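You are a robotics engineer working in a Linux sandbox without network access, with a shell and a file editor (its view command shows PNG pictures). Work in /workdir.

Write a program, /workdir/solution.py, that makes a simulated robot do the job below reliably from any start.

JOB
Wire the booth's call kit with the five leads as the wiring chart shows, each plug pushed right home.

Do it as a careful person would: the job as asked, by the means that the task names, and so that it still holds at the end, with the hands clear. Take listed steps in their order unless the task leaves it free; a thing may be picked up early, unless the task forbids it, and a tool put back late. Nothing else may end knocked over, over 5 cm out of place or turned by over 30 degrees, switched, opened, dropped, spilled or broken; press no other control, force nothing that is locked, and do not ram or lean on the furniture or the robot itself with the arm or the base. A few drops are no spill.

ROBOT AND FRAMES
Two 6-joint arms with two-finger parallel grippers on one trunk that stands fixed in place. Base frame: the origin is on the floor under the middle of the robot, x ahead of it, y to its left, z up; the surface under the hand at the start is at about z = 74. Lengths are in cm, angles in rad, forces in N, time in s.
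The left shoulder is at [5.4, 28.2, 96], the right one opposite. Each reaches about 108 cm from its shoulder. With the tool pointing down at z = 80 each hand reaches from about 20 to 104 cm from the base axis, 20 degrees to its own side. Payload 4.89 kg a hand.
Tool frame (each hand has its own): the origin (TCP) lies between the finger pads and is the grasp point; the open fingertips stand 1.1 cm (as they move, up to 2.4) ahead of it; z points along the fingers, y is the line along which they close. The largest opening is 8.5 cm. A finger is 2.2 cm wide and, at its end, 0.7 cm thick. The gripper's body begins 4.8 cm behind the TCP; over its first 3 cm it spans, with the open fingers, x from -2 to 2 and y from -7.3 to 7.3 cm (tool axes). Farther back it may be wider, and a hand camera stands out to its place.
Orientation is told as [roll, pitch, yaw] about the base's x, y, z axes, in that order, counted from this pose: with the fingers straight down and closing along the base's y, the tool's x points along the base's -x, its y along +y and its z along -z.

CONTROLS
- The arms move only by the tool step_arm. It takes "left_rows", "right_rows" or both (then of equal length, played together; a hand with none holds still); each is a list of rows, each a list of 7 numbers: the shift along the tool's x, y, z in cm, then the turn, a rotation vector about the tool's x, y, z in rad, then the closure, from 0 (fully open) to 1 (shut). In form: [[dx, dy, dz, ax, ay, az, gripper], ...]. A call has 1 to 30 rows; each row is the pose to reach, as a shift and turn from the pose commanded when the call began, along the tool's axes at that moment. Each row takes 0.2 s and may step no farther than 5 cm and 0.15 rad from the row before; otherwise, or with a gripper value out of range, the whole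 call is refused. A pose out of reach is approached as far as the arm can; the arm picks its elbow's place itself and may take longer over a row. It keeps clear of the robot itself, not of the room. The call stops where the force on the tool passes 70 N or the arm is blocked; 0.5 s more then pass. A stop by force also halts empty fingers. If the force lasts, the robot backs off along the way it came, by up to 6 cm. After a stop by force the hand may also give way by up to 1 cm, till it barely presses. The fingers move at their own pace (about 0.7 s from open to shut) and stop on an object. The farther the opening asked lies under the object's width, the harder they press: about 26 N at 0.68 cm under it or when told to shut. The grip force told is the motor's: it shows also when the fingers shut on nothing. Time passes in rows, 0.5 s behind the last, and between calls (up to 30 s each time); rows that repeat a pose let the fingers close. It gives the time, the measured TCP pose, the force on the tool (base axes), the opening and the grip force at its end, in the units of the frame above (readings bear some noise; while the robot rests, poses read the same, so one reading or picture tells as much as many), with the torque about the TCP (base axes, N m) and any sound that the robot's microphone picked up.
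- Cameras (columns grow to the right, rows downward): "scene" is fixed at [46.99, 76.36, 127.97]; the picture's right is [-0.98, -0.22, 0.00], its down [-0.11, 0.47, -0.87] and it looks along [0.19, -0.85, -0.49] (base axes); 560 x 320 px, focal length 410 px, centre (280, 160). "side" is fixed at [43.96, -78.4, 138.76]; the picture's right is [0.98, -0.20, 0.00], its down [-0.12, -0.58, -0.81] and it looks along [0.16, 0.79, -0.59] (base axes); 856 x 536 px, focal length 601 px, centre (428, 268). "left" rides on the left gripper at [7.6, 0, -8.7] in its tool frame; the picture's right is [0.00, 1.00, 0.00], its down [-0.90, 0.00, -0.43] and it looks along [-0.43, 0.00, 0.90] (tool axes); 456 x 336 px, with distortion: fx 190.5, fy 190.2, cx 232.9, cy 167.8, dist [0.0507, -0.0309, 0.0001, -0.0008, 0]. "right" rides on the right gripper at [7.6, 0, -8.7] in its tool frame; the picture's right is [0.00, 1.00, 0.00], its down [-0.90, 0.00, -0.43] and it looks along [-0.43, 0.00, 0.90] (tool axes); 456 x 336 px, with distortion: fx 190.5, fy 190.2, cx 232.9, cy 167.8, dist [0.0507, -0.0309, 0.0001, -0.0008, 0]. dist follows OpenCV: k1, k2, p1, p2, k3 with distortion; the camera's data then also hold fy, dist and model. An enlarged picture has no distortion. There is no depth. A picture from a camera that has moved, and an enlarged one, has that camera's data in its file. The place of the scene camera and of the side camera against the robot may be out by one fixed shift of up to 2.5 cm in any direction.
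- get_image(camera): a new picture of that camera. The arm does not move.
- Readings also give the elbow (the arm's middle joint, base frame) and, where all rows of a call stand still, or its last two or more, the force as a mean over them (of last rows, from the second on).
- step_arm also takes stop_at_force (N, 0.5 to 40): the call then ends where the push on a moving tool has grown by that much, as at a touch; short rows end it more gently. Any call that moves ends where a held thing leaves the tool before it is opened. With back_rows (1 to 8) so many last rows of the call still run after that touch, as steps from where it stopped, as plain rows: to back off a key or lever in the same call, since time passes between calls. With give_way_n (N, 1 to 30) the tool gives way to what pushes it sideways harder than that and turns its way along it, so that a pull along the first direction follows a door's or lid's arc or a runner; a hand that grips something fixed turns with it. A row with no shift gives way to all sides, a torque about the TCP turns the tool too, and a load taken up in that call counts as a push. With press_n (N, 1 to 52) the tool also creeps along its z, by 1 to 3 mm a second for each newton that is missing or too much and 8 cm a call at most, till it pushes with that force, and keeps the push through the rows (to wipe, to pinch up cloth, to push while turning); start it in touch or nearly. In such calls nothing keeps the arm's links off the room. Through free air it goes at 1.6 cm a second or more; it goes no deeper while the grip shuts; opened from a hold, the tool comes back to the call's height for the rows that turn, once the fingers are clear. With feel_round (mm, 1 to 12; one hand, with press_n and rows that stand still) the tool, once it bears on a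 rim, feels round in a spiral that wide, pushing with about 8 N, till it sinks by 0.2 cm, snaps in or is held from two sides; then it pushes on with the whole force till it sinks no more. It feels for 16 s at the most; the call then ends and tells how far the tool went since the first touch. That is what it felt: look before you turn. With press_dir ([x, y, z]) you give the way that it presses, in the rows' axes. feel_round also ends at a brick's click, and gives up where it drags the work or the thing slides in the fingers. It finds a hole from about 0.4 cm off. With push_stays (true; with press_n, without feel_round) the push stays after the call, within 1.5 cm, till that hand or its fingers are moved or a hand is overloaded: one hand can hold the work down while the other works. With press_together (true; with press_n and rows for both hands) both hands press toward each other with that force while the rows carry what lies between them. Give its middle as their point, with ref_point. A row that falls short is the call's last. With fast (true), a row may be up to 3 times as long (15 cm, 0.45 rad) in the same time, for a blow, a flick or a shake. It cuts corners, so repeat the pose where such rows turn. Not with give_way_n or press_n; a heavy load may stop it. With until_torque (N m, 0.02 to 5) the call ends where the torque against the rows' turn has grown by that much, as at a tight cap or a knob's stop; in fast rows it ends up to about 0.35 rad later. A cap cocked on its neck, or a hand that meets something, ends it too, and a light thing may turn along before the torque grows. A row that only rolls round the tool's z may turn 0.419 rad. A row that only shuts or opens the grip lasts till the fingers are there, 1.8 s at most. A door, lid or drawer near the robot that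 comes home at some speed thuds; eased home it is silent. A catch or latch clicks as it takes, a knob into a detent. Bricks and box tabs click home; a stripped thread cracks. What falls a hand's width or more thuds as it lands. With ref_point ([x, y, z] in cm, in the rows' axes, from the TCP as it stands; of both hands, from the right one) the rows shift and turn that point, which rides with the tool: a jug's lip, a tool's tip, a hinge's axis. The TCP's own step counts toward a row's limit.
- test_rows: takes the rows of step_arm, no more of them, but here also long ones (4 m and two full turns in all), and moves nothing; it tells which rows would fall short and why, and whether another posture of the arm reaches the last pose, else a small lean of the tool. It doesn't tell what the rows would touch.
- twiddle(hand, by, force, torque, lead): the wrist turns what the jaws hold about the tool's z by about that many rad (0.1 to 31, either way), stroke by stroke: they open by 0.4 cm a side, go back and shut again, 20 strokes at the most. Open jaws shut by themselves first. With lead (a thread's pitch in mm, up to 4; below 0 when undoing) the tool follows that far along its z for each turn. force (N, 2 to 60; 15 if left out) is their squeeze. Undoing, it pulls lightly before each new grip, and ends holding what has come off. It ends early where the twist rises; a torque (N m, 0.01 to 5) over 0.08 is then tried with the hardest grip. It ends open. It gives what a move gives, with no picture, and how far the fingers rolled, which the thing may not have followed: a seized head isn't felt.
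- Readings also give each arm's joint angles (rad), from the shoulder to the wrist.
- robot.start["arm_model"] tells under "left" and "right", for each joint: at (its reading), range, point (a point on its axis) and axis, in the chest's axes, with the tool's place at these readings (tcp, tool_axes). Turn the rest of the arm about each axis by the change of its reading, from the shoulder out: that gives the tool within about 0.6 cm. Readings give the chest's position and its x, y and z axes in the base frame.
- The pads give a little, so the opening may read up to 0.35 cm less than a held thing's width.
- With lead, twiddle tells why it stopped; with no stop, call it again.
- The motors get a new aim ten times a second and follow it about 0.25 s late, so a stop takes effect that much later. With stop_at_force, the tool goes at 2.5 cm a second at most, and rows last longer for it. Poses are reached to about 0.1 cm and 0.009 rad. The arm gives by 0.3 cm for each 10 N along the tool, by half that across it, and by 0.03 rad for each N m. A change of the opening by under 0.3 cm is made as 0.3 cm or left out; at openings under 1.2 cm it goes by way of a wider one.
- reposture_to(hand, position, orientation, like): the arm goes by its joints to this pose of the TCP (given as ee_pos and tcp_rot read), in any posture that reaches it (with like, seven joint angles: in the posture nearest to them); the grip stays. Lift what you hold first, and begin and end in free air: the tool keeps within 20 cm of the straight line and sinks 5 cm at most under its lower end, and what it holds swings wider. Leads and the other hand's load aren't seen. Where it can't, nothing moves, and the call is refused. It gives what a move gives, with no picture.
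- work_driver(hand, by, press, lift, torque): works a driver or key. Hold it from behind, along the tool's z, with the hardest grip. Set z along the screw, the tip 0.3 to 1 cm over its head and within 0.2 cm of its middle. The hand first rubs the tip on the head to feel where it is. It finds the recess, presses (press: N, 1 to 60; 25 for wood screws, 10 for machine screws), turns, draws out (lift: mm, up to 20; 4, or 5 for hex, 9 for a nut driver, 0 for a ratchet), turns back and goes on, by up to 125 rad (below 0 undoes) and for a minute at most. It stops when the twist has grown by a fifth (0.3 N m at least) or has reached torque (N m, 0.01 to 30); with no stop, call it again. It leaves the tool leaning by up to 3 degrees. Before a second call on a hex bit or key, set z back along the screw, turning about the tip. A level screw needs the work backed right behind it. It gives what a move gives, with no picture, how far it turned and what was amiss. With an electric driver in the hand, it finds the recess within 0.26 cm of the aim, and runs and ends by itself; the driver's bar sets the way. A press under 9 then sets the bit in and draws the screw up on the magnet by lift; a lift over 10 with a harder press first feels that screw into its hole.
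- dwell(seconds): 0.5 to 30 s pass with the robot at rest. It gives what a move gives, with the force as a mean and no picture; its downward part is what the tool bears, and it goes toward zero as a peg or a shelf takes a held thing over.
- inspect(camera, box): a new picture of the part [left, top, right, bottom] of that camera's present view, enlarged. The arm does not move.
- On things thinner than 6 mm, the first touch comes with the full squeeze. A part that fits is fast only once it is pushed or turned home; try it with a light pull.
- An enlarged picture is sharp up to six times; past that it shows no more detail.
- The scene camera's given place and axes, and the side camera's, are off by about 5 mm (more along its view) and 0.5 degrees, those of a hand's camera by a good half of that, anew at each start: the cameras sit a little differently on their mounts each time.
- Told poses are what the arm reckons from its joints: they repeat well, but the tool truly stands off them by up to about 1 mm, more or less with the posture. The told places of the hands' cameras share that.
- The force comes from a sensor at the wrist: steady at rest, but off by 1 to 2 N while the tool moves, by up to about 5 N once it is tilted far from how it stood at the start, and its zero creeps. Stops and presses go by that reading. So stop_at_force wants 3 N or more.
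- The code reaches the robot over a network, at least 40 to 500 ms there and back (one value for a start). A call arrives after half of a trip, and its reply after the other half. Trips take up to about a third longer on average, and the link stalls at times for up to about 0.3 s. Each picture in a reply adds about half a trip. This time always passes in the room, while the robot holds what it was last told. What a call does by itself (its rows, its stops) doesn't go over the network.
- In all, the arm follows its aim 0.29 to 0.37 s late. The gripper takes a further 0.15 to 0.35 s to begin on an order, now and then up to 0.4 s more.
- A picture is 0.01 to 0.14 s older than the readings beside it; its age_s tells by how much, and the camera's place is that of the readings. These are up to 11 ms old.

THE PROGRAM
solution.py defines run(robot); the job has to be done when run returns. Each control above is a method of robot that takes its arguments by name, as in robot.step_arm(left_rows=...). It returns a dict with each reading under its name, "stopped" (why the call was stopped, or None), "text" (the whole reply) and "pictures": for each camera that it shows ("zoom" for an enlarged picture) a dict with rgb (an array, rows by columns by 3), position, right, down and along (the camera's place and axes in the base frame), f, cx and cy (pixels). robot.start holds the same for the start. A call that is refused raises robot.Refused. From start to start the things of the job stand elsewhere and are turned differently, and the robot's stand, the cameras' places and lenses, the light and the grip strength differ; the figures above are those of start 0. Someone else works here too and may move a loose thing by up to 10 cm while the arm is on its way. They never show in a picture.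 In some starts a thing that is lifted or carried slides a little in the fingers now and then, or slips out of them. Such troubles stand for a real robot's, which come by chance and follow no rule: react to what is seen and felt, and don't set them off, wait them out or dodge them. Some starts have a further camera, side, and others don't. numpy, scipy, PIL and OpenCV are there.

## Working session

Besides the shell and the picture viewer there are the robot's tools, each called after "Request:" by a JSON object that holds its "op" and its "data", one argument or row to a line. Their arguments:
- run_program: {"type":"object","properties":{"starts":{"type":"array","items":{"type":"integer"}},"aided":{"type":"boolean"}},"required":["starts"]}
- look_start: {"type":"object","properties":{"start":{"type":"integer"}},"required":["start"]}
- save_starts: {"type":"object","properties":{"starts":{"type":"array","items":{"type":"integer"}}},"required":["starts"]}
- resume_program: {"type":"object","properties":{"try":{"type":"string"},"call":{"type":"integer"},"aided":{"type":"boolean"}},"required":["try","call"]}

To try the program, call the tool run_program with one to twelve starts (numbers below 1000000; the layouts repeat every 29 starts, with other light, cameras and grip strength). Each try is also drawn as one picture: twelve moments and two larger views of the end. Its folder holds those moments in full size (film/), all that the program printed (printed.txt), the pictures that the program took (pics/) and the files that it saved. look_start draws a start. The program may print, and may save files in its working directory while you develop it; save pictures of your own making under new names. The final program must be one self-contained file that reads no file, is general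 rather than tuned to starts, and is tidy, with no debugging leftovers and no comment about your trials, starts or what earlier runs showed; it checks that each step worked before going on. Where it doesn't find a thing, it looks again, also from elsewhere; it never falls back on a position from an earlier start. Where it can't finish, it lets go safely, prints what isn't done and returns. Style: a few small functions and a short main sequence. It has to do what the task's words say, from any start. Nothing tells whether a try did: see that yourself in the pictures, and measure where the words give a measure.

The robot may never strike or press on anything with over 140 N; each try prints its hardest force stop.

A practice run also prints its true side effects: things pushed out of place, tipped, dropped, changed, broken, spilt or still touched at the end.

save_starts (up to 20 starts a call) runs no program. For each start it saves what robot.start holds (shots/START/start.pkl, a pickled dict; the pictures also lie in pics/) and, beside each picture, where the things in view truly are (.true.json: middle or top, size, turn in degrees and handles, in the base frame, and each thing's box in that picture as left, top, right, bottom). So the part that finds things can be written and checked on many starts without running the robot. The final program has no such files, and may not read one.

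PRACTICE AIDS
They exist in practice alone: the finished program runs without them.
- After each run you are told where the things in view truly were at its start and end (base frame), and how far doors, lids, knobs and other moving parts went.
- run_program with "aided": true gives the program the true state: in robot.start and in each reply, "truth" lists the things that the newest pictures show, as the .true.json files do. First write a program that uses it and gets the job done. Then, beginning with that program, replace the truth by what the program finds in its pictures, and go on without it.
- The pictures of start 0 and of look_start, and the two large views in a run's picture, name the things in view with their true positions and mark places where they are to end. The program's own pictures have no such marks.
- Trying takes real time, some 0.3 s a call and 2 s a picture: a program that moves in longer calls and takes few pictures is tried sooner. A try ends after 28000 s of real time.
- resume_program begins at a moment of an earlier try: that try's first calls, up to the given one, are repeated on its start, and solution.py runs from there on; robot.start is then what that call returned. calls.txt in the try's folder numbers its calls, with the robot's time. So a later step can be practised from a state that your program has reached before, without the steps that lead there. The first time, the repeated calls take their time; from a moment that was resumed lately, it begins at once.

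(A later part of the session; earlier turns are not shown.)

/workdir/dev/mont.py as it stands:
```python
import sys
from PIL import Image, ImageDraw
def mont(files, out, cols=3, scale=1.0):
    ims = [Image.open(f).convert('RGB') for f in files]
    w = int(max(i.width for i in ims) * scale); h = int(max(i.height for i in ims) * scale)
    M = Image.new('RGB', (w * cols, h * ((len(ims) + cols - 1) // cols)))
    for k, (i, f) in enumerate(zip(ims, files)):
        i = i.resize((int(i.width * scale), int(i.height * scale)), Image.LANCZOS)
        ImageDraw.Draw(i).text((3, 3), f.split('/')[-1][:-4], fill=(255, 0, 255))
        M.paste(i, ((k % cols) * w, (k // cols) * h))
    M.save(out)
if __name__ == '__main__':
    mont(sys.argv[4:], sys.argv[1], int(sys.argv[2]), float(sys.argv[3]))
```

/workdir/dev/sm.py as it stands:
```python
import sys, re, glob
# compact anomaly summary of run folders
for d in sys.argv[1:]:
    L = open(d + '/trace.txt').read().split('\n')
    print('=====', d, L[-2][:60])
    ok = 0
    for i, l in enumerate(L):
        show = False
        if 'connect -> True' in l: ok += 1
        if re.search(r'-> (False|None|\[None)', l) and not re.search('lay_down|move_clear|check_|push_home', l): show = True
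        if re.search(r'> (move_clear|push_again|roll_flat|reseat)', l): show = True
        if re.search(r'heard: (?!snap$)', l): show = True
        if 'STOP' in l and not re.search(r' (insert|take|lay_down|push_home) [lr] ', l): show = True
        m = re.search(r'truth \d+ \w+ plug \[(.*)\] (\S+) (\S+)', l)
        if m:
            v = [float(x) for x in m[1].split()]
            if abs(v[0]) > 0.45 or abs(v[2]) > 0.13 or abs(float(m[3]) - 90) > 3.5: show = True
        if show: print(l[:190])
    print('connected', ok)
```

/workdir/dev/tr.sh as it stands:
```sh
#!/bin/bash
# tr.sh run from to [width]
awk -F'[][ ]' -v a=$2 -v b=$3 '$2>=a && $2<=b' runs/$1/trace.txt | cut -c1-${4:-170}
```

Request:
{"op": "run_program", "data": {
  "starts": [19,20,21,22,23,24,25,26,27,28,58,60],
  "aided": true
}}

```text
start 19: the program ran to its end; ended at 529 s after 344 calls; force stops 0; side effects: none; picture: runs/013_start19/film.png
truly, at the start (base frame, cm): blue lead middle [49.0, 20.9, 74.3]; blue plug middle [59.9, 27.8, 74.6], turned -80.0 degrees; blue plug middle [61.7, 18.4, 74.6], turned -80.0 degrees; red lead middle [42.3, 38.3, 74.3]; red plug middle [52.1, 46.5, 74.6], turned -72.0 degrees; red plug middle [55.1, 37.4, 74.6], turned -72.0 degrees; black lead middle [46.8, 9.5, 74.3]; black plug middle [58.6, 14.3, 74.6], turned -90.0 degrees; black plug middle [58.6, 4.7, 74.6], turned -90.0 degrees; green lead middle [49.0, 2.3, 74.4]; green plug middle [59.2, 9.9, 74.5], turned -75.0 degrees; green plug middle [61.7, 0.6, 74.5], turned -77.0 degrees; yellow lead middle [46.3, -9.9, 74.3]; yellow plug middle [59.1, -7.7, 74.5], turned -102.0 degrees; yellow plug middle [57.1, -17.1, 74.5], turned -102.0 degrees
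truly, at the end (base frame, cm): blue lead middle [53.6, 26.0, 75.9]; blue plug middle [65.1, 34.0, 78.0], turned -90.0 degrees; blue plug middle [65.1, 17.8, 78.0], turned -90.0 degrees; red lead middle [54.5, 34.1, 76.2]; red plug middle [65.0, 46.0, 78.0], turned -90.0 degrees; red plug middle [65.0, 22.4, 78.0], turned -90.0 degrees; black lead middle [53.6, 5.2, 75.9]; black plug middle [64.8, 13.2, 78.0], turned -90.0 degrees; black plug middle [64.9, -2.5, 78.0], turned -90.0 degrees; green lead middle [55.5, -5.3, 76.7]; green plug middle [64.9, 8.6, 78.0], turned -90.0 degrees; green plug middle [64.9, -13.0, 78.0], turned -90.0 degrees; yellow lead middle [53.6, -21.3, 76.0]; yellow plug middle [65.2, -18.0, 78.0], turned -90.0 degrees; yellow plug middle [65.1, -28.0, 78.0], turned -90.0 degrees; tap bonnet middle [73.0, -46.0, 76.3], turned -90.0 degrees
All ten plugs are home.

start 20: the program ran to its end; ended at 579 s after 383 calls; force stops 0; side effects: none; picture: runs/013_start20/film.png
truly, at the start (base frame, cm): blue lead middle [62.2, 22.8, 74.3]; blue plug middle [75.1, 24.0, 74.6], turned -106.0 degrees; blue plug middle [72.4, 14.8, 74.6], turned -106.0 degrees; red lead middle [67.5, 34.1, 74.3]; red plug middle [75.9, 43.6, 74.6], turned -63.0 degrees; red plug middle [80.2, 35.1, 74.6], turned -63.0 degrees; black lead middle [63.6, 7.2, 74.3]; black plug middle [76.1, 9.7, 74.6], turned -101.0 degrees; black plug middle [74.3, 0.2, 74.6], turned -101.0 degrees; green lead middle [65.7, -17.9, 74.3]; green plug middle [72.0, -6.8, 74.5], turned -51.0 degrees; green plug middle [77.9, -14.3, 74.5], turned -51.0 degrees; yellow lead middle [64.0, -30.9, 74.3]; yellow plug middle [75.9, -25.6, 74.5], turned -88.0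 degrees; yellow plug middle [76.3, -35.2, 74.5], turned -88.0 degrees; wiring chart middle [106.7, 24.9, 87.3], turned -90.0 degrees
truly, at the end (base frame, cm): blue lead middle [68.6, 20.9, 75.9]; blue plug middle [80.1, 29.0, 78.0], turned -90.0 degrees; blue plug middle [80.2, 12.8, 78.0], turned -90.0 degrees; red lead middle [69.5, 29.3, 76.2]; red plug middle [80.0, 41.0, 78.0], turned -90.0 degrees; red plug middle [79.8, 17.4, 78.1], turned -90.0 degrees; black lead middle [68.6, 0.5, 76.0]; black plug middle [79.9, 8.2, 78.0], turned -90.0 degrees; black plug middle [79.9, -7.5, 78.0], turned -90.0 degrees; green lead middle [69.2, -7.2, 76.0]; green plug middle [79.9, 3.6, 78.0], turned -90.0 degrees; green plug middle [79.8, -18.0, 78.0], turned -90.0 degrees; yellow lead middle [68.3, -28.2, 76.0]; yellow plug middle [80.2, -23.0, 78.0], turned -90.0 degrees; yellow plug middle [80.1, -33.0, 78.0], turned -90.0 degrees; tap bonnet middle [88.0, -51.0, 76.3], turned -90.0 degrees
All ten plugs are home.

start 21: the program ran to its end; ended at 618 s after 405 calls; force stops 0; side effects: none; picture: runs/013_start21/film.png
truly, at the start (base frame, cm): blue lead middle [65.4, 8.6, 74.3]; blue plug middle [75.0, 17.4, 74.6], turned -69.0 degrees; blue plug middle [78.4, 8.4, 74.6], turned -69.0 degrees; red lead middle [54.5, 11.2, 74.3]; red plug middle [65.2, 18.2, 74.6], turned -78.0 degrees; red plug middle [67.1, 8.8, 74.6], turned -78.0 degrees; black lead middle [68.1, -9.6, 74.3]; black plug middle [80.5, -11.5, 74.6], turned -119.0 degrees; black plug middle [75.9, -19.9, 74.6], turned -119.0 degrees; green lead middle [54.2, -19.0, 74.3]; green plug middle [66.7, -16.6, 74.5], turned -102.0 degrees; green plug middle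 [64.8, -26.0, 74.5], turned -102.0 degrees; yellow lead middle [63.0, -45.6, 74.3]; yellow plug middle [72.1, -36.3, 74.5], turned -66.0 degrees; yellow plug middle [75.9, -45.1, 74.5], turned -66.0 degrees
truly, at the end (base frame, cm): blue lead middle [68.6, 11.0, 75.9]; blue plug middle [80.1, 19.0, 78.0], turned -90.0 degrees; blue plug middle [80.1, 2.8, 78.0], turned -90.0 degrees; red lead middle [69.5, 19.1, 76.2]; red plug middle [79.9, 31.0, 78.0], turned -90.0 degrees; red plug middle [80.0, 7.4, 78.0], turned -90.0 degrees; black lead middle [68.6, -9.3, 75.9]; black plug middle [79.9, -1.7, 78.0], turned -90.0 degrees; black plug middle [79.9, -17.4, 77.9], turned -90.0 degrees; green lead middle [69.3, -17.0, 76.1]; green plug middle [79.9, -6.3, 78.0], turned -90.0 degrees; green plug middle [79.9, -27.8, 78.0], turned -94.0 degrees; yellow lead middle [68.3, -38.2, 76.0]; yellow plug middle [80.2, -33.0, 78.0], turned -90.0 degrees; yellow plug middle [80.2, -43.0, 78.0], turned -90.0 degrees; tap bonnet middle [88.0, -61.0, 76.3], turned -90.0 degrees
All ten plugs are home.

start 22: the program ran to its end; ended at 666 s after 417 calls; force stops 0; side effects: none; picture: runs/013_start22/film.png
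truly, at the start (base frame, cm): blue lead middle [66.8, 5.8, 74.4]; blue plug middle [78.5, 12.0, 74.6], turned -90.0 degrees; blue plug middle [78.6, 2.4, 74.6], turned -90.0 degrees; red lead middle [56.3, 13.4, 74.3]; red plug middle [65.5, 22.3, 74.6], turned -68.0 degrees; red plug middle [69.2, 13.4, 74.6], turned -68.0 degrees; black lead middle [61.7, -2.1, 74.3]; black plug middle [71.0, 6.6, 74.6], turned -69.0 degrees; black plug middle [74.4, -2.4, 74.6], turned -69.0 degrees; green lead middle [54.4, -19.8, 74.3]; green plug middle [67.1, -18.5, 74.5], turned -106.0 degrees; green plug middle [64.3, -27.7, 74.5], turned -106.0 degrees; yellow lead middle [58.2, -41.1, 74.3]; yellow plug middle [70.1, -35.9, 74.5], turned -88.0 degrees; yellow plug middle [70.4, -45.5, 74.5], turned -88.0 degrees
truly, at the end (base frame, cm): blue lead middle [69.1, 3.8, 75.7]; blue plug middle [80.0, 14.0, 78.0], turned -89.0 degrees; blue plug middle [80.1, -2.2, 78.0], turned -90.0 degrees; red lead middle [69.5, 14.2, 76.0]; red plug middle [79.8, 26.0, 77.9], turned -90.0 degrees; red plug middle [80.0, 2.4, 78.0], turned -90.0 degrees; black lead middle [70.8, -10.8, 77.0]; black plug middle [79.9, -6.7, 77.9], turned -91.0 degrees; black plug middle [79.8, -22.5, 78.0], turned -90.0 degrees; green lead middle [69.3, -22.1, 76.0]; green plug middle [80.0, -11.4, 78.0], turned -90.0 degrees; green plug middle [80.0, -33.0, 78.0], turned -90.0 degrees; yellow lead middle [68.3, -43.2, 76.0]; yellow plug middle [80.1, -38.0, 78.0], turned -90.0 degrees; yellow plug middle [80.2, -48.0, 78.0], turned -90.0 degrees; tap bonnet middle [88.0, -66.0, 76.3], turned -90.0 degrees
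All ten plugs are home.

start 23: the program ran to its end; ended at 554 s after 363 calls; force stops 0; side effects: none; picture: runs/013_start23/film.png
truly, at the start (base frame, cm): blue lead middle [60.6, 29.4, 74.4]; blue plug middle [73.6, 30.6, 74.6], turned -106.0 degrees; blue plug middle [70.8, 21.4, 74.6], turned -108.0 degrees; red lead middle [61.2, 38.8, 74.4]; red plug middle [69.3, 48.9, 74.6], turned -58.0 degrees; red plug middle [73.6, 40.6, 74.6], turned -59.0 degrees; black lead middle [66.2, 13.9, 74.3]; black plug middle [78.6, 11.1, 74.6], turned -125.0 degrees; black plug middle [73.2, 3.2, 74.6], turned -125.0 degrees; green lead middle [64.6, -6.9, 74.4]; green plug middle [77.2, -4.7, 74.5], turned -104.0 degrees; green plug middle [75.2, -14.1, 74.5], turned -103.0 degrees; yellow lead middle [53.9, -12.9, 74.3]; yellow plug middle [65.7, -15.9, 74.6], turned -133.0 degrees; yellow plug middle [62.0, -23.2, 74.5], turned -119.0 degrees
truly, at the end (base frame, cm): blue lead middle [68.6, 26.0, 76.0]; blue plug middle [80.1, 34.0, 78.0], turned -90.0 degrees; blue plug middle [80.1, 17.8, 78.0], turned -90.0 degrees; red lead middle [69.5, 34.1, 76.0]; red plug middle [79.8, 46.0, 78.0], turned -90.0 degrees; red plug middle [80.0, 22.4, 78.0], turned -90.0 degrees; black lead middle [68.5, 5.2, 75.9]; black plug middle [79.9, 13.2, 78.0], turned -90.0 degrees; black plug middle [79.8, -2.5, 78.0], turned -90.0 degrees; green lead middle [69.3, -3.2, 76.3]; green plug middle [79.9, 8.6, 78.0], turned -90.0 degrees; green plug middle [79.9, -13.0, 78.0], turned -90.0 degrees; yellow lead middle [69.8, -18.8, 76.2]; yellow plug middle [80.2, -18.0, 78.0], turned -90.0 degrees; yellow plug middle [80.2, -28.0, 78.0], turned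 -90.0 degrees; tap bonnet middle [88.0, -46.0, 76.3], turned -90.0 degrees
All ten plugs are home.

start 24: the program ran to its end; ended at 824 s after 519 calls; force stops 0; side effects: none; picture: runs/013_start24/film.png
truly, at the start (base frame, cm): blue lead middle [61.5, 12.5, 74.3]; blue plug middle [74.3, 14.1, 74.6], turned -104.0 degrees; blue plug middle [71.9, 4.8, 74.6], turned -104.0 degrees; red lead middle [61.4, 24.8, 74.3]; red plug middle [71.7, 32.4, 74.6], turned -75.0 degrees; red plug middle [74.1, 23.2, 74.6], turned -75.0 degrees; black lead middle [71.3, -2.8, 74.4]; black plug middle [82.0, 4.0, 74.6], turned -80.0 degrees; black plug middle [83.6, -5.5, 74.6], turned -80.0 degrees; green lead middle [58.8, -13.0, 74.2]; green plug middle [70.1, -7.0, 74.5], turned -84.0 degrees; green plug middle [71.0, -16.6, 74.5], turned -84.0 degrees; yellow lead middle [71.0, -46.7, 74.3]; yellow plug middle [80.9, -38.3, 74.5], turned -71.0 degrees; yellow plug middle [84.0, -47.4, 74.5], turned -71.0 degrees
truly, at the end (base frame, cm): blue lead middle [73.7, 11.3, 75.9]; blue plug middle [85.1, 19.0, 78.0], turned -90.0 degrees; blue plug middle [85.1, 2.8, 78.0], turned -90.0 degrees; red lead middle [74.5, 19.1, 76.2]; red plug middle [85.0, 31.0, 78.0], turned -90.0 degrees; red plug middle [85.0, 7.4, 77.9], turned -90.0 degrees; black lead middle [77.5, -15.5, 76.7]; black plug middle [84.9, -1.8, 77.9], turned -90.0 degrees; black plug middle [84.9, -17.5, 78.0], turned -90.0 degrees; green lead middle [74.3, -17.1, 75.8]; green plug middle [84.9, -6.4, 78.0], turned -90.0 degrees; green plug middle [84.9, -28.0, 77.9], turned -90.0 degrees; yellow lead middle [73.3, -38.2, 76.0]; yellow plug middle [85.1, -33.0,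 78.0], turned -90.0 degrees; yellow plug middle [85.2, -43.0, 78.0], turned -90.0 degrees; tap bonnet middle [93.0, -61.0, 76.3], turned -90.0 degrees
All ten plugs are home.

start 25: the program ran to its end; ended at 1460 s after 1000 calls; force stops 0; side effects: none; picture: runs/013_start25/film.png
truly, at the start (base frame, cm): blue lead middle [62.9, 24.2, 74.4]; blue plug middle [75.9, 23.3, 74.7], turned -116.0 degrees; blue plug middle [71.7, 14.6, 74.6], turned -116.0 degrees; red lead middle [66.3, 32.5, 74.4]; red plug middle [72.8, 43.5, 74.6], turned -52.0 degrees; red plug middle [78.7, 35.9, 74.6], turned -53.0 degrees; black lead middle [69.2, 3.7, 74.3]; black plug middle [81.0, 8.6, 74.6], turned -90.0 degrees; black plug middle [81.1, -1.0, 74.6], turned -90.0 degrees; green lead middle [64.2, -7.7, 74.3]; green plug middle [76.9, -6.6, 74.5], turned -107.0 degrees; green plug middle [74.1, -15.8, 74.5], turned -107.0 degrees; yellow lead middle [64.7, -30.0, 74.3]; yellow plug middle [77.4, -27.2, 74.5], turned -99.0 degrees; yellow plug middle [75.9, -36.7, 74.5], turned -99.0 degrees; tap bonnet middle [93.0, -51.0, 76.3], turned -90.0 degrees
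truly, at the end (base frame, cm): blue lead middle [66.0, 24.0, 74.4]; blue plug middle [75.0, 15.5, 74.7], turned -150.0 degrees; blue plug middle [71.8, 14.2, 74.6], turned -125.0 degrees; red lead middle [74.6, 28.9, 76.0]; red plug middle [85.0, 41.0, 78.0], turned -90.0 degrees; red plug middle [85.0, 17.4, 78.0], turned -90.0 degrees; black lead middle [73.6, 0.5, 75.9]; black plug middle [84.9, 8.2, 78.0], turned -90.0 degrees; black plug middle [84.8, -7.4, 78.0], turned -90.0 degrees; green lead middle [74.2, -7.1, 76.2]; green plug middle [84.9, 3.6, 78.0], turned -90.0 degrees; green plug middle [85.0, -18.0, 78.0], turned -90.0 degrees; yellow lead middle [73.3, -27.8, 76.0]; yellow plug middle [85.1, -23.0, 78.0], turned -90.0 degrees; yellow plug middle [85.1, -33.0, 78.0], turned -90.0 degrees; wiring chart middle [109.9, 20.7, 87.3], turned -94.0 degrees
Not done: blue plug in SWITCH: LAN; blue plug in HUB: LAN

start 26: the program ran to its end; ended at 732 s after 455 calls; force stops 0; side effects: none; picture: runs/013_start26/film.png
truly, at the start (base frame, cm): blue lead middle [59.3, 17.9, 74.3]; blue plug middle [69.4, 26.0, 74.6], turned -73.0 degrees; blue plug middle [72.2, 16.9, 74.6], turned -73.0 degrees; red lead middle [60.7, 44.4, 74.3]; red plug middle [73.4, 45.2, 74.6], turned -108.0 degrees; red plug middle [70.5, 36.1, 74.6], turned -108.0 degrees; black lead middle [67.1, 0.3, 74.3]; black plug middle [77.5, 7.8, 74.6], turned -74.0 degrees; black plug middle [79.7, -1.5, 74.6], turned -77.0 degrees; green lead middle [53.7, -2.0, 74.3]; green plug middle [63.7, 6.0, 74.5], turned -73.0 degrees; green plug middle [66.4, -3.3, 74.6], turned -74.0 degrees; yellow lead middle [59.5, -28.4, 74.3]; yellow plug middle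 [71.6, -23.7, 74.5], turned -90.0 degrees; yellow plug middle [71.6, -33.3, 74.5], turned -90.0 degrees
truly, at the end (base frame, cm): blue lead middle [68.6, 20.7, 75.9]; blue plug middle [80.1, 29.0, 78.0], turned -90.0 degrees; blue plug middle [80.0, 12.8, 78.0], turned -90.0 degrees; red lead middle [69.4, 29.3, 76.1]; red plug middle [79.9, 41.0, 78.0], turned -90.0 degrees; red plug middle [79.9, 17.4, 78.0], turned -90.0 degrees; black lead middle [68.6, 0.3, 75.9]; black plug middle [79.9, 8.2, 78.0], turned -90.0 degrees; black plug middle [79.9, -7.5, 78.0], turned -90.0 degrees; green lead middle [69.2, -7.4, 76.0]; green plug middle [79.9, 3.6, 78.0], turned -90.0 degrees; green plug middle [79.9, -18.0, 78.0], turned -90.0 degrees; yellow lead middle [68.3, -27.8, 76.0]; yellow plug middle [80.2, -23.0, 78.0], turned -90.0 degrees; yellow plug middle [80.2, -33.0, 78.0], turned -90.0 degrees; tap bonnet middle [88.0, -51.0, 76.3], turned -90.0 degrees
All ten plugs are home.

start 27: the program ran to its end; ended at 848 s after 531 calls; force stops 0; side effects: none; picture: runs/013_start27/film.png
truly, at the start (base frame, cm): blue lead middle [55.9, -3.9, 74.4]; blue plug middle [68.2, 0.2, 74.6], turned -93.0 degrees; blue plug middle [67.7, -9.4, 74.6], turned -93.0 degrees; red lead middle [52.5, 12.4, 74.3]; red plug middle [64.9, 15.5, 74.6], turned -98.0 degrees; red plug middle [63.6, 6.0, 74.6], turned -98.0 degrees; black lead middle [55.1, -11.8, 74.3]; black plug middle [65.4, -4.2, 74.6], turned -75.0 degrees; black plug middle [67.8, -13.5, 74.6], turned -75.0 degrees; green lead middle [47.9, -13.8, 74.4]; green plug middle [60.4, -11.2, 74.5], turned -100.0 degrees; green plug middle [58.7, -20.6, 74.5], turned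 -100.0 degrees; yellow lead middle [54.0, -43.5, 74.3]; yellow plug middle [66.9, -42.1, 74.5], turned -106.0 degrees; yellow plug middle [64.3, -51.4, 74.5], turned -106.0 degrees; wiring chart middle [96.5, 9.8, 87.3], turned -94.0 degrees
truly, at the end (base frame, cm): blue lead middle [58.6, 6.1, 76.0]; blue plug middle [70.1, 14.0, 78.0], turned -90.0 degrees; blue plug middle [70.1, -2.1, 78.0], turned -90.0 degrees; red lead middle [59.6, 14.2, 76.0]; red plug middle [70.0, 26.0, 78.0], turned -90.0 degrees; red plug middle [70.0, 2.4, 78.0], turned -90.0 degrees; black lead middle [59.2, -16.3, 76.3]; black plug middle [70.0, -6.8, 78.0], turned -90.0 degrees; black plug middle [70.0, -22.4, 78.0], turned -90.0 degrees; green lead middle [59.3, -22.2, 75.9]; green plug middle [69.9, -11.4, 78.1], turned -90.0 degrees; green plug middle [69.9, -32.9, 77.9], turned -92.0 degrees; yellow lead middle [58.3, -42.8, 76.0]; yellow plug middle [70.2, -38.0, 78.0], turned -90.0 degrees; yellow plug middle [70.2, -48.0, 78.0], turned -90.0 degrees; tap bonnet middle [78.0, -66.0, 76.3], turned -90.0 degrees
All ten plugs are home.

start 28: the program ran to its end; ended at 640 s after 403 calls; force stops 0; side effects: none; picture: runs/013_start28/film.png
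truly, at the start (base frame, cm): blue lead middle [50.1, 19.1, 74.3]; blue plug middle [63.0, 20.8, 74.6], turned -104.0 degrees; blue plug middle [60.7, 11.5, 74.6], turned -104.0 degrees; red lead middle [41.7, 18.1, 74.4]; red plug middle [50.9, 26.8, 74.6], turned -68.0 degrees; red plug middle [54.6, 18.0, 74.6], turned -72.0 degrees; black lead middle [44.2, 4.0, 74.3]; black plug middle [56.6, 7.0, 74.6], turned -99.0 degrees; black plug middle [55.1, -2.5, 74.6], turned -99.0 degrees; green lead middle [42.3, -18.2, 74.5]; green plug middle [51.4, -9.3, 74.5], turned -69.0 degrees; green plug middle [55.1, -18.1, 74.5], turned -68.0 degrees; yellow lead middle [36.4, -19.2, 74.2]; yellow plug middle [48.8, -16.5, 74.5], turned -98.0 degrees; yellow plug middle [48.1, -24.0, 74.5], turned -89.0 degrees; wiring chart middle [91.6, 20.4, 87.3], turned -93.0 degrees
truly, at the end (base frame, cm): blue lead middle [53.7, 16.0, 75.9]; blue plug middle [65.2, 24.0, 78.0], turned -90.0 degrees; blue plug middle [65.1, 7.8, 78.0], turned -90.0 degrees; red lead middle [54.5, 24.1, 76.2]; red plug middle [64.9, 36.0, 78.0], turned -90.0 degrees; red plug middle [65.0, 12.4, 78.0], turned -90.0 degrees; black lead middle [53.5, -4.5, 75.9]; black plug middle [64.9, 3.2, 78.0], turned -90.0 degrees; black plug middle [64.9, -12.4, 78.0], turned -93.0 degrees; green lead middle [54.9, -14.2, 76.5]; green plug middle [64.9, -1.4, 78.0], turned -90.0 degrees; green plug middle [64.8, -23.0, 77.9], turned -89.0 degrees; yellow lead middle [54.2, -29.8, 76.1]; yellow plug middle [65.1, -28.0, 78.0], turned -90.0 degrees; yellow plug middle [65.1, -38.0, 78.0], turned -90.0 degrees; tap bonnet middle [73.0, -56.0, 76.3], turned -90.0 degrees
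All ten plugs are home.

start 58: the program ran to its end; ended at 652 s after 389 calls; force stops 0; side effects: none; picture: runs/013_start58/film.png
truly, at the start (base frame, cm): blue lead middle [58.8, 20.7, 74.6]; blue plug middle [71.2, 17.5, 74.6], turned -127.0 degrees; blue plug middle [65.4, 9.9, 74.6], turned -127.0 degrees; red lead middle [48.1, 25.2, 74.2]; red plug middle [60.9, 24.9, 74.6], turned -113.0 degrees; red plug middle [57.1, 16.1, 74.6], turned -113.0 degrees; black lead middle [53.1, -3.6, 74.3]; black plug middle [63.3, 4.0, 74.6], turned -76.0 degrees; black plug middle [65.7, -5.3, 74.6], turned -76.0 degrees; green lead middle [60.1, -15.6, 74.3]; green plug middle [72.9, -15.5, 74.5], turned -112.0 degrees; green plug middle [69.3, -24.4, 74.5], turned -112.0 degrees; yellow lead middle [54.7, -34.2, 74.3]; yellow plug middle [66.8, -29.6, 74.5], turned -91.0 degrees; yellow plug middle [66.7, -39.2, 74.5], turned -91.0 degrees
truly, at the end (base frame, cm): blue lead middle [63.7, 15.8, 75.9]; blue plug middle [75.1, 24.0, 78.0], turned -90.0 degrees; blue plug middle [75.1, 7.8, 78.0], turned -90.0 degrees; red lead middle [64.5, 24.2, 76.1]; red plug middle [74.8, 36.0, 78.0], turned -90.0 degrees; red plug middle [75.0, 12.4, 78.0], turned -90.0 degrees; black lead middle [63.6, -5.1, 75.9]; black plug middle [74.8, 3.2, 78.0], turned -90.0 degrees; black plug middle [74.9, -12.5, 78.0], turned -90.0 degrees; green lead middle [64.1, -11.8, 76.2]; green plug middle [74.9, -1.4, 78.0], turned -90.0 degrees; green plug middle [74.8, -22.9, 78.0], turned -93.0 degrees; yellow lead middle [63.3, -32.8, 76.0]; yellow plug middle [75.1, -28.0, 78.0], turned -90.0 degrees; yellow plug middle [75.2, -38.0, 78.0], turned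 -90.0 degrees; tap bonnet middle [83.0, -56.0, 76.3], turned -90.0 degrees
All ten plugs are home.

start 60: the program ran to its end; ended at 606 s after 369 calls; force stops 0; side effects: none; picture: runs/013_start60/film.png
truly, at the start (base frame, cm): blue lead middle [48.7, 15.5, 74.3]; blue plug middle [61.4, 12.8, 74.6], turned -124.0 degrees; blue plug middle [56.0, 4.9, 74.6], turned -124.0 degrees; red lead middle [55.8, 28.3, 74.3]; red plug middle [68.5, 27.3, 74.6], turned -117.0 degrees; red plug middle [64.2, 18.7, 74.6], turned -117.0 degrees; black lead middle [53.2, -14.6, 74.4]; black plug middle [60.2, -4.2, 74.6], turned -57.0 degrees; black plug middle [65.8, -12.0, 74.6], turned -58.0 degrees; green lead middle [49.4, -19.9, 74.3]; green plug middle [61.9, -17.1, 74.6], turned -98.0 degrees; green plug middle [60.3, -26.5, 74.5], turned -99.0 degrees; yellow lead middle [46.3, -39.5, 74.3]; yellow plug middle [57.1, -32.4, 74.5], turned -78.0 degrees; yellow plug middle [59.1, -41.8, 74.5], turned -78.0 degrees; wiring chart middle [94.0, 15.6, 87.3], turned -90.0 degrees
truly, at the end (base frame, cm): blue lead middle [58.6, 11.3, 75.9]; blue plug middle [70.1, 19.0, 78.0], turned -90.0 degrees; blue plug middle [70.1, 2.8, 78.0], turned -90.0 degrees; red lead middle [59.5, 19.1, 76.2]; red plug middle [70.0, 31.0, 78.0], turned -90.0 degrees; red plug middle [70.0, 7.4, 78.0], turned -90.0 degrees; black lead middle [58.6, -9.4, 75.9]; black plug middle [69.9, -1.8, 78.0], turned -90.0 degrees; black plug middle [69.9, -17.4, 78.0], turned -90.0 degrees; green lead middle [59.2, -17.2, 75.9]; green plug middle [69.9, -6.4, 78.0], turned -90.0 degrees; green plug middle [69.8, -27.9, 78.0], turned -90.0 degrees; yellow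 lead middle [58.3, -38.2, 76.0]; yellow plug middle [70.2, -33.0, 78.0], turned -90.0 degrees; yellow plug middle [70.2, -43.0, 78.0], turned -90.0 degrees; tap bonnet middle [78.0, -61.0, 76.3], turned -90.0 degrees
All ten plugs are home.
```

```bash
cd /workdir; python dev/sm.py runs/013_start25 | cut -c1-170 | head -70; grep -n "blue" runs/013_start25/trace.txt | grep -E "hindrance|close_look" | cut -c1-200 | head -24
```

```text
===== runs/013_start25 [1000 1460s] real time 1518
[282 425s] take left G(74.8,15.8,-60,l0.2,w1.5) 74.005 -> False
[282 425s] connect -> False
[286 431s] plug_in_socket left SWITCH: LAN -> None
[296 445s] take left G(74.8,15.8,-60,l0.2,w1.5) 74.005 -> False
[296 445s] connect -> False
[300 451s] plug_in_socket left SWITCH: LAN -> None
[310 465s] take left G(74.8,15.8,-60,l0.2,w1.5) 74.005 -> False
[310 465s] connect -> False
[314 471s] plug_in_socket left SWITCH: LAN -> None
[324 485s] take left G(74.7,15.8,-60,l0.2,w1.5) 74.005 -> False
[324 485s] connect -> False
[328 491s] plug_in_socket left SWITCH: LAN -> None
[338 505s] take left G(74.8,15.8,-60,l0.2,w1.5) 74.005 -> False
[338 505s] connect -> False
[342 511s] plug_in_socket left SWITCH: LAN -> None
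[352 525s] take left G(74.7,15.8,-60,l0.2,w1.5) 74.005 -> False
[352 525s] connect -> False
[356 531s] plug_in_socket left SWITCH: LAN -> None
[366 546s] take left G(74.8,15.8,-60,l0.2,w1.5) 74.005 -> False
[366 546s] connect -> False
[370 552s] plug_in_socket left SWITCH: LAN -> None
[380 566s] take left G(74.8,15.8,-60,l0.2,w1.5) 74.005 -> False
[380 566s] connect -> False
[384 572s] plug_in_socket left SWITCH: LAN -> None
[394 586s] take left G(74.8,15.8,-60,l0.2,w1.5) 74.005 -> False
[394 586s] connect -> False
[398 592s] plug_in_socket left SWITCH: LAN -> None
[408 608s] take left G(74.8,15.8,-60,l0.2,w1.5) 74.005 -> False
[408 608s] connect -> False
[412 614s] plug_in_socket left SWITCH: LAN -> None
[422 628s] take left G(74.7,15.8,-60,l0.2,w1.5) 74.005 -> False
[422 628s] connect -> False
[426 633s] plug_in_socket left SWITCH: LAN -> None
[436 648s] take left G(74.8,15.8,-60,l0.2,w1.5) 74.005 -> False
[436 648s] connect -> False
[440 654s] plug_in_socket left SWITCH: LAN -> None
[450 668s] take left G(74.7,15.8,-60,l0.2,w1.5) 74.005 -> False
[450 668s] connect -> False
[454 674s] plug_in_socket left SWITCH: LAN -> None
[464 688s] take left G(74.7,15.8,-60,l0.2,w1.5) 74.005 -> False
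[464 688s] connect -> False
[468 694s] plug_in_socket left SWITCH: LAN -> None
[478 708s] take left G(74.8,15.8,-60,l0.2,w1.5) 74.005 -> False
[478 708s] connect -> False
[482 714s] plug_in_socket left SWITCH: LAN -> None
[492 728s] take left G(74.7,15.7,-60,l0.2,w1.5) 74.005 -> False
[492 728s] connect -> False
[496 734s] plug_in_socket left SWITCH: LAN -> None
[506 748s] take left G(74.8,15.8,-60,l0.2,w1.5) 74.005 -> False
[506 748s] connect -> False
[510 754s] plug_in_socket left SWITCH: LAN -> None
[520 768s] take left G(74.8,15.8,-60,l0.2,w1.5) 74.005 -> False
[520 768s] connect -> False
[524 774s] plug_in_socket left SWITCH: LAN -> None
[534 788s] take left G(74.8,15.8,-60,l0.2,w1.5) 74.005 -> False
[534 788s] connect -> False
[538 794s] plug_in_socket left SWITCH: LAN -> None
[548 808s] take left G(74.8,15.8,-60,l0.2,w1.5) 74.005 -> False
[548 808s] connect -> False
[552 814s] plug_in_socket left SWITCH: LAN -> None
[562 830s] take left G(74.7,15.8,-60,l0.2,w1.5) 74.005 -> False
[562 830s] connect -> False
[566 836s] plug_in_socket left SWITCH: LAN -> None
[576 850s] take left G(74.7,15.8,-60,l0.2,w1.5) 74.005 -> False
[576 850s] connect -> False
[580 856s] plug_in_socket left SWITCH: LAN -> None
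[590 871s] take left G(74.7,15.8,-60,l0.2,w1.5) 74.005 -> False
[590 871s] connect -> False
[594 877s] plug_in_socket left SWITCH: LAN -> None
163:[278 416s] close_look left blue(74.97,15.39,-60;0.95)  -> [blue(74.91,15.51,-60;0.99) #68]
164:[278 416s] hindrance #68 G(74.8,15.8,-60,l0.2,w1.5) blue left  -> 0.021
172:[292 436s] close_look left blue(74.95,15.43,-60;0.94)  -> [blue(74.92,15.54,-60;0.98) #72]
173:[292 436s] hindrance #72 G(74.8,15.8,-60,l0.2,w1.5) blue left  -> 0.009
181:[306 457s] close_look left blue(74.96,15.41,-60;0.95)  -> [blue(74.91,15.52,-60;0.99) #76]
182:[306 457s] hindrance #76 G(74.8,15.8,-60,l0.2,w1.5) blue left  -> 0.008
190:[320 476s] close_look left blue(74.94,15.39,-60;0.95)  -> [blue(74.89,15.50,-60;0.98) #80]
191:[320 476s] hindrance #80 G(74.7,15.8,-60,l0.2,w1.5) blue left  -> 0.005
199:[334 497s] close_look left blue(74.99,15.39,-60;0.95)  -> [blue(74.92,15.51,-60;0.99) #84]
200:[334 497s] hindrance #84 G(74.8,15.8,-60,l0.2,w1.5) blue left  -> 0.002
208:[348 517s] close_look left blue(74.95,15.42,-60;0.95)  -> [blue(74.90,15.53,-60;0.99) #88]
209:[348 517s] hindrance #88 G(74.7,15.8,-60,l0.2,w1.5) blue left  -> 0.002
217:[362 537s] close_look left blue(74.97,15.39,-60;0.95)  -> [blue(74.91,15.50,-60;0.99) #92]
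218:[362 537s] hindrance #92 G(74.8,15.8,-60,l0.2,w1.5) blue left  -> 0.001
226:[376 558s] close_look left blue(74.97,15.39,-60;0.95)  -> [blue(74.91,15.51,-60;0.98) #96]
227:[376 558s] hindrance #96 G(74.8,15.8,-60,l0.2,w1.5) blue left  -> 0.001
235:[390 578s] close_look left blue(74.96,15.41,-60;0.95)  -> [blue(74.94,15.50,-60;0.99) #100]
236:[390 578s] hindrance #100 G(74.8,15.8,-60,l0.2,w1.5) blue left  -> 0.001
244:[404 598s] close_look left blue(74.97,15.38,-60;0.95)  -> [blue(74.93,15.53,-60;0.99) #104]
245:[404 598s] hindrance #104 G(74.8,15.8,-60,l0.2,w1.5) blue left  -> 0.001
253:[418 619s] close_look left blue(74.92,15.43,-60;0.95)  -> [blue(74.89,15.51,-60;0.99) #108]
254:[418 619s] hindrance #108 G(74.7,15.8,-60,l0.2,w1.5) blue left  -> 0.002
262:[432 639s] close_look left blue(74.94,15.39,-60;0.95)  -> [blue(74.93,15.52,-60;0.98) #112]
263:[432 639s] hindrance #112 G(74.8,15.8,-60,l0.2,w1.5) blue left  -> 0.001
```

```bash
cd /workdir; dev/tr.sh 013_start25 270 300 200; grep -E "choose|> (connect|move_clear)" runs/013_start25/trace.txt | head -24 | cut -c1-150; python dev/mont.py v/m.png 2 1.0 runs/013_start25/068_close_look.png runs/013_start25/112_close_look.png
```

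```text
[272 410s] plug_in_socket left SUPPLY: OUT -> red(84.94,40.86,0;0.96)
[276 414s] overview -> [blue(71.54,14.28,-28;0.96) blue(74.97,15.39,-60;0.95)]
[276 414s] choose -> [blue(74.97,15.39,-60;0.95) SWITCH: LAN False]
[278 416s] close_look left blue(74.97,15.39,-60;0.95)  -> [blue(74.91,15.51,-60;0.99) #68]
[278 416s] hindrance #68 G(74.8,15.8,-60,l0.2,w1.5) blue left  -> 0.021
[278 416s] > connect left blue(74.91,15.51,-60;0.99) SWITCH: LAN [74.44 28.93 74.31]
[282 425s]       take l [74.51, 16.22, 77.14] [-0.002, -0.199, -1.042] F [0.0, -0.4, -0.3] w 2.35 0.0 STOP
[282 425s] take left G(74.8,15.8,-60,l0.2,w1.5) 74.005 -> False
[282 425s] connect -> False
[286 431s] plug_in_socket left SWITCH: LAN -> None
[290 435s] overview -> [blue(71.59,14.29,-32;0.97) blue(74.95,15.43,-60;0.94)]
[290 435s] choose -> [blue(74.95,15.43,-60;0.94) SWITCH: LAN False]
[292 436s] close_look left blue(74.95,15.43,-60;0.94)  -> [blue(74.92,15.54,-60;0.98) #72]
[292 436s] hindrance #72 G(74.8,15.8,-60,l0.2,w1.5) blue left  -> 0.009
[292 436s] > connect left blue(74.92,15.54,-60;0.98) SWITCH: LAN [74.44 28.93 74.31]
[296 445s]       take l [74.58, 16.19, 77.09] [-0.002, -0.197, -1.04] F [0.1, -0.2, 0.4] w 2.35 0.0 STOP
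[296 445s] take left G(74.8,15.8,-60,l0.2,w1.5) 74.005 -> False
[296 445s] connect -> False
[300 451s] plug_in_socket left SWITCH: LAN -> None
[62 69s] choose -> [black(81.51,8.64,5;0.76) HUB: SCREEN False]
[64 73s] > connect left black(81.10,8.49,1;0.89) HUB: SCREEN [74.44  8.16 74.31]
[89 112s] choose -> [red(78.60,35.85,37;0.93) HUB: POWER False]
[91 116s] > connect left red(78.56,35.80,36;0.96) HUB: POWER [74.44 18.35 74.31]
[117 160s] choose -> [yellow(77.08,-27.18,-9;0.90) SPEAKER: MIC False]
[119 163s] > connect right yellow(77.16,-27.16,-9;0.95) SPEAKER: MIC [ 74.44 -22.96  74.31]
[143 201s] choose -> [green(76.90,-6.64,-16;0.89) HUB: USB False]
[146 208s] > connect left green(76.90,-6.75,-17;0.99) HUB: USB [74.44  3.58 74.31]
[170 250s] choose -> [black(81.54,-1.39,-3;0.80) SCREEN: VIDEO False]
[172 254s] > connect right black(81.30,-0.94,1;0.85) SCREEN: VIDEO [74.44 -7.52 74.31]
[196 292s] choose -> [yellow(75.64,-36.60,-20;0.91) MIC: OUT False]
[198 296s] > connect right yellow(75.70,-36.61,-20;0.95) MIC: OUT [ 74.44 -31.95  74.31]
[222 334s] choose -> [green(74.29,-15.61,-38;0.81) SPEAKER: USB False]
[224 336s] > connect right green(74.34,-15.56,-38;0.97) SPEAKER: USB [ 70.44 -18.96  74.31]
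[249 374s] choose -> [red(72.75,43.04,55;0.95) SUPPLY: OUT False]
[251 376s] > connect left red(72.84,43.18,55;0.96) SUPPLY: OUT [74.44 36.94 74.31]
[276 414s] choose -> [blue(74.97,15.39,-60;0.95) SWITCH: LAN False]
[278 416s] > connect left blue(74.91,15.51,-60;0.99) SWITCH: LAN [74.44 28.93 74.31]
[290 435s] choose -> [blue(74.95,15.43,-60;0.94) SWITCH: LAN False]
[292 436s] > connect left blue(74.92,15.54,-60;0.98) SWITCH: LAN [74.44 28.93 74.31]
[304 455s] choose -> [blue(74.96,15.41,-60;0.95) SWITCH: LAN False]
[306 457s] > connect left blue(74.91,15.52,-60;0.99) SWITCH: LAN [74.44 28.93 74.31]
[318 474s] choose -> [blue(74.94,15.39,-60;0.95) SWITCH: LAN False]
[320 476s] > connect left blue(74.89,15.50,-60;0.98) SWITCH: LAN [74.44 28.93 74.31]
```

View /workdir/v/m.png

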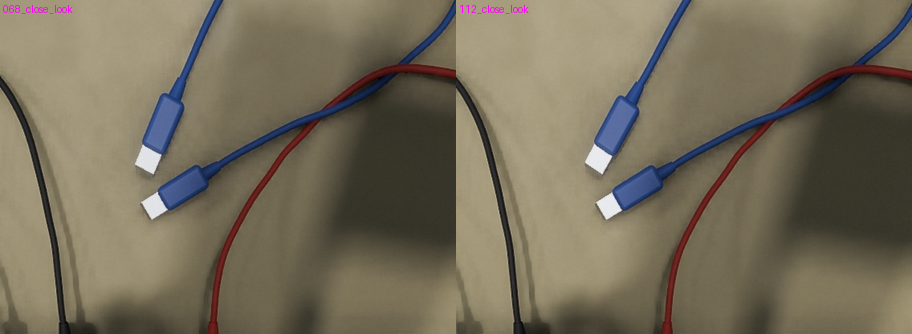

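```bash
cd /workdir; python dev/sm.py $(ls -d runs/013_* | grep -v start25) | cut -c1-170 | head -90
```

```text
===== runs/013_start19 [344 529s] real time 712
connected 10
===== runs/013_start20 [383 578s] real time 747
[250 366s] > move_clear left red(79.96,34.99,26;0.93) #63 [69.51 23.3  74.3 ]  0
[295 444s] > move_clear left green(71.75,-6.78,25;0.99) #71 [68.51 -2.39 74.3 ]  0
connected 10
===== runs/013_start21 [405 618s] real time 870
[224 317s] > move_clear right green(66.92,-16.70,-11;0.98) #59 [ 64.41 -12.44  74.28]  0
[243 354s] > move_clear right black(80.85,-11.66,-27;0.73) #62 [69.41 -7.81 74.28]  0
[342 517s] > move_clear right green(64.51,-10.79,51;0.98) #80 [59.41 -9.44 74.28]  0
connected 10
===== runs/013_start22 [417 665s] real time 896
[159 257s]    truth 45 black plug [-0.48 -0.02 -0.12] 0.0 93 [79.6, 81.1]
[262 428s] take right G(67.0,-18.1,-17,l0.2,w1.7) 73.991 -> False
[262 428s] connect -> False
[266 433s] plug_in_socket right HUB: USB -> None
[318 524s]       let_go r [76.49, -11.32, 93.96] [0.0, -0.206, -0.002] F [1.1, 2.2, 0.1] w 4.01 0.0  heard: pop
[337 546s] plug_in_socket right SCREEN: VIDEO -> None
[339 548s] plug_in_socket right SPEAKER: USB -> None
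connected 11
===== runs/013_start23 [363 554s] real time 769
[151 216s]    truth 43 yellow plug [0.19 0.1  0.15] 0.0 88 [79.9, 81.2]
[223 334s] > move_clear left black(78.83,11.01,-34;0.86) #57 [69.46 12.68 74.29]  0
connected 10
===== runs/013_start24 [519 823s] real time 1069
[75 99s]    truth 30 black plug [-0.32  0.02 -0.13] 0.0 101 [79.3, 81.5]
[297 472s]       let_go r [81.41, -28.05, 94.06] [-0.003, -0.206, -0.005] F [-0.1, -0.7, -0.1] w 4.03 0.2  heard: pop, pop
[307 483s] plug_in_socket left HUB: LAN -> None
[310 489s] plug_in_socket right HUB: SCREEN -> None
[312 492s] plug_in_socket right HUB: USB -> None
[314 493s] plug_in_socket right SCREEN: VIDEO -> None
[384 604s] > move_clear right black(84.84,-13.10,10;0.85) #89 [74.42 -7.78 74.33]  0
[411 658s]    truth 93 black plug [-0.52 -0.05  0.07] -1.0 90 [79.8, 81.1]
[436 695s] connect -> False
[442 702s] plug_in_socket right HUB: SCREEN -> None
[449 713s] > move_clear right black(73.21,-8.03,44;0.89) #101 [68.42 -7.78 74.33]  1
connected 12
===== runs/013_start26 [455 731s] real time 928
[247 395s] > move_clear right green(66.51,-3.27,13;0.98) #63 [ 63.41 -11.97  74.28]  0
[293 474s] > move_clear left green(63.78,5.93,19;0.97) #71 [61.41  0.97 74.28]  1
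[347 576s]    truth 80 green plug [ 0.71 -0.02  0.44] 1.0 95 [80.2, 81.8]
[397 645s] insert left [79.17  3.57 80.15] [81.41  3.47 77.98] 0.900 -> False
[400 654s] connect -> False
[405 660s] plug_in_socket left HUB: USB -> None
connected 10
===== runs/013_start27 [531 847s] real time 1096
[230 370s]       connect r [63.21, -32.98, 82.66] [0.002, -0.201, -0.004] F [0.0, 0.0, -1.0] w 1.69 27.5  heard: pop
[253 402s] plug_in_socket right HUB: LAN -> None
[255 404s] plug_in_socket right HUB: SCREEN -> None
[257 406s] plug_in_socket right HUB: USB -> None
[259 408s] plug_in_socket right SCREEN: VIDEO -> None
[271 423s] > move_clear right black(69.45,-24.20,39;0.91) #74 [ 59.46 -26.07  74.28]  0
[277 439s]       move_clear r [61.88, -33.35, 76.87] [0.0, 0.002, 0.553] F [-1.1, -0.8, -0.4] w 0.36 4.6 STOP heard: pop
[289 456s] plug_in_socket right HUB: LAN -> None
[291 458s] plug_in_socket right HUB: SCREEN -> None
[293 460s] plug_in_socket right HUB: USB -> None
[295 462s] plug_in_socket right SCREEN: VIDEO -> None
[297 464s] plug_in_socket right SPEAKER: USB -> None
[315 492s]    truth 88 green plug [-0.16  0.07  0.16] 0.0 85 [79.9, 81.4]
[334 520s] > move_clear right black(69.48,-23.37,42;0.91) #92 [ 59.46 -25.36  74.28]  1
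[339 530s] take right G(62.7,-32.3,32,l0.0,w0.4) 73.961 -> False
[348 543s] > move_clear right black(69.48,-23.29,42;0.91) #95 [ 59.46 -25.31  74.28]  2
[353 553s] take right G(62.5,-32.2,31,l0.0,w0.4) 73.961 -> False
[371 586s]    truth 99 blue plug [-0.04  0.03  0.26] 0.0 86 [79.8, 81.5]
[395 622s] > move_clear right green(63.75,-14.35,34;0.99) #103 [ 58.46 -13.04  74.28]  0
[414 661s] > move_clear right green(57.47,-12.28,44;0.99) #106 [ 58.46 -17.37  74.28]  1
connected 12
===== runs/013_start28 [403 640s] real time 909
[222 333s] > move_clear right green(51.50,-9.27,22;0.89) #59 [48.46 -5.46 74.3 ]  0
[292 458s] > move_clear right yellow(56.55,-23.96,53;0.75) #72 [ 54.46 -32.99  74.3 ]  0
[337 534s] > move_clear right green(48.83,-5.01,32;0.98) #80 [45.46 -1.61 74.3 ]  1
connected 10
===== runs/013_start58 [389 652s] real time 836
[196 317s] > move_clear right black(65.98,-5.53,14;0.88) #53 [64.5  -9.58 74.3 ]  0
[318 532s] > move_clear left red(57.29,16.08,-24;0.83) #76 [55.5 23.3 74.3]  0
[322 539s] take left G(55.5,16.9,-24,l0.0,w1.2) 73.996 -> False
[330 549s] > move_clear left red(57.66,16.05,-68;0.71) #79 [62.5  16.37 74.3 ]  1
connected 10
===== runs/013_start60 [369 606s] real time 783
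[120 180s] > move_clear right green(61.90,-17.13,-7;0.98) #39 [ 58.51 -12.43  74.29]  0
connected 10
```

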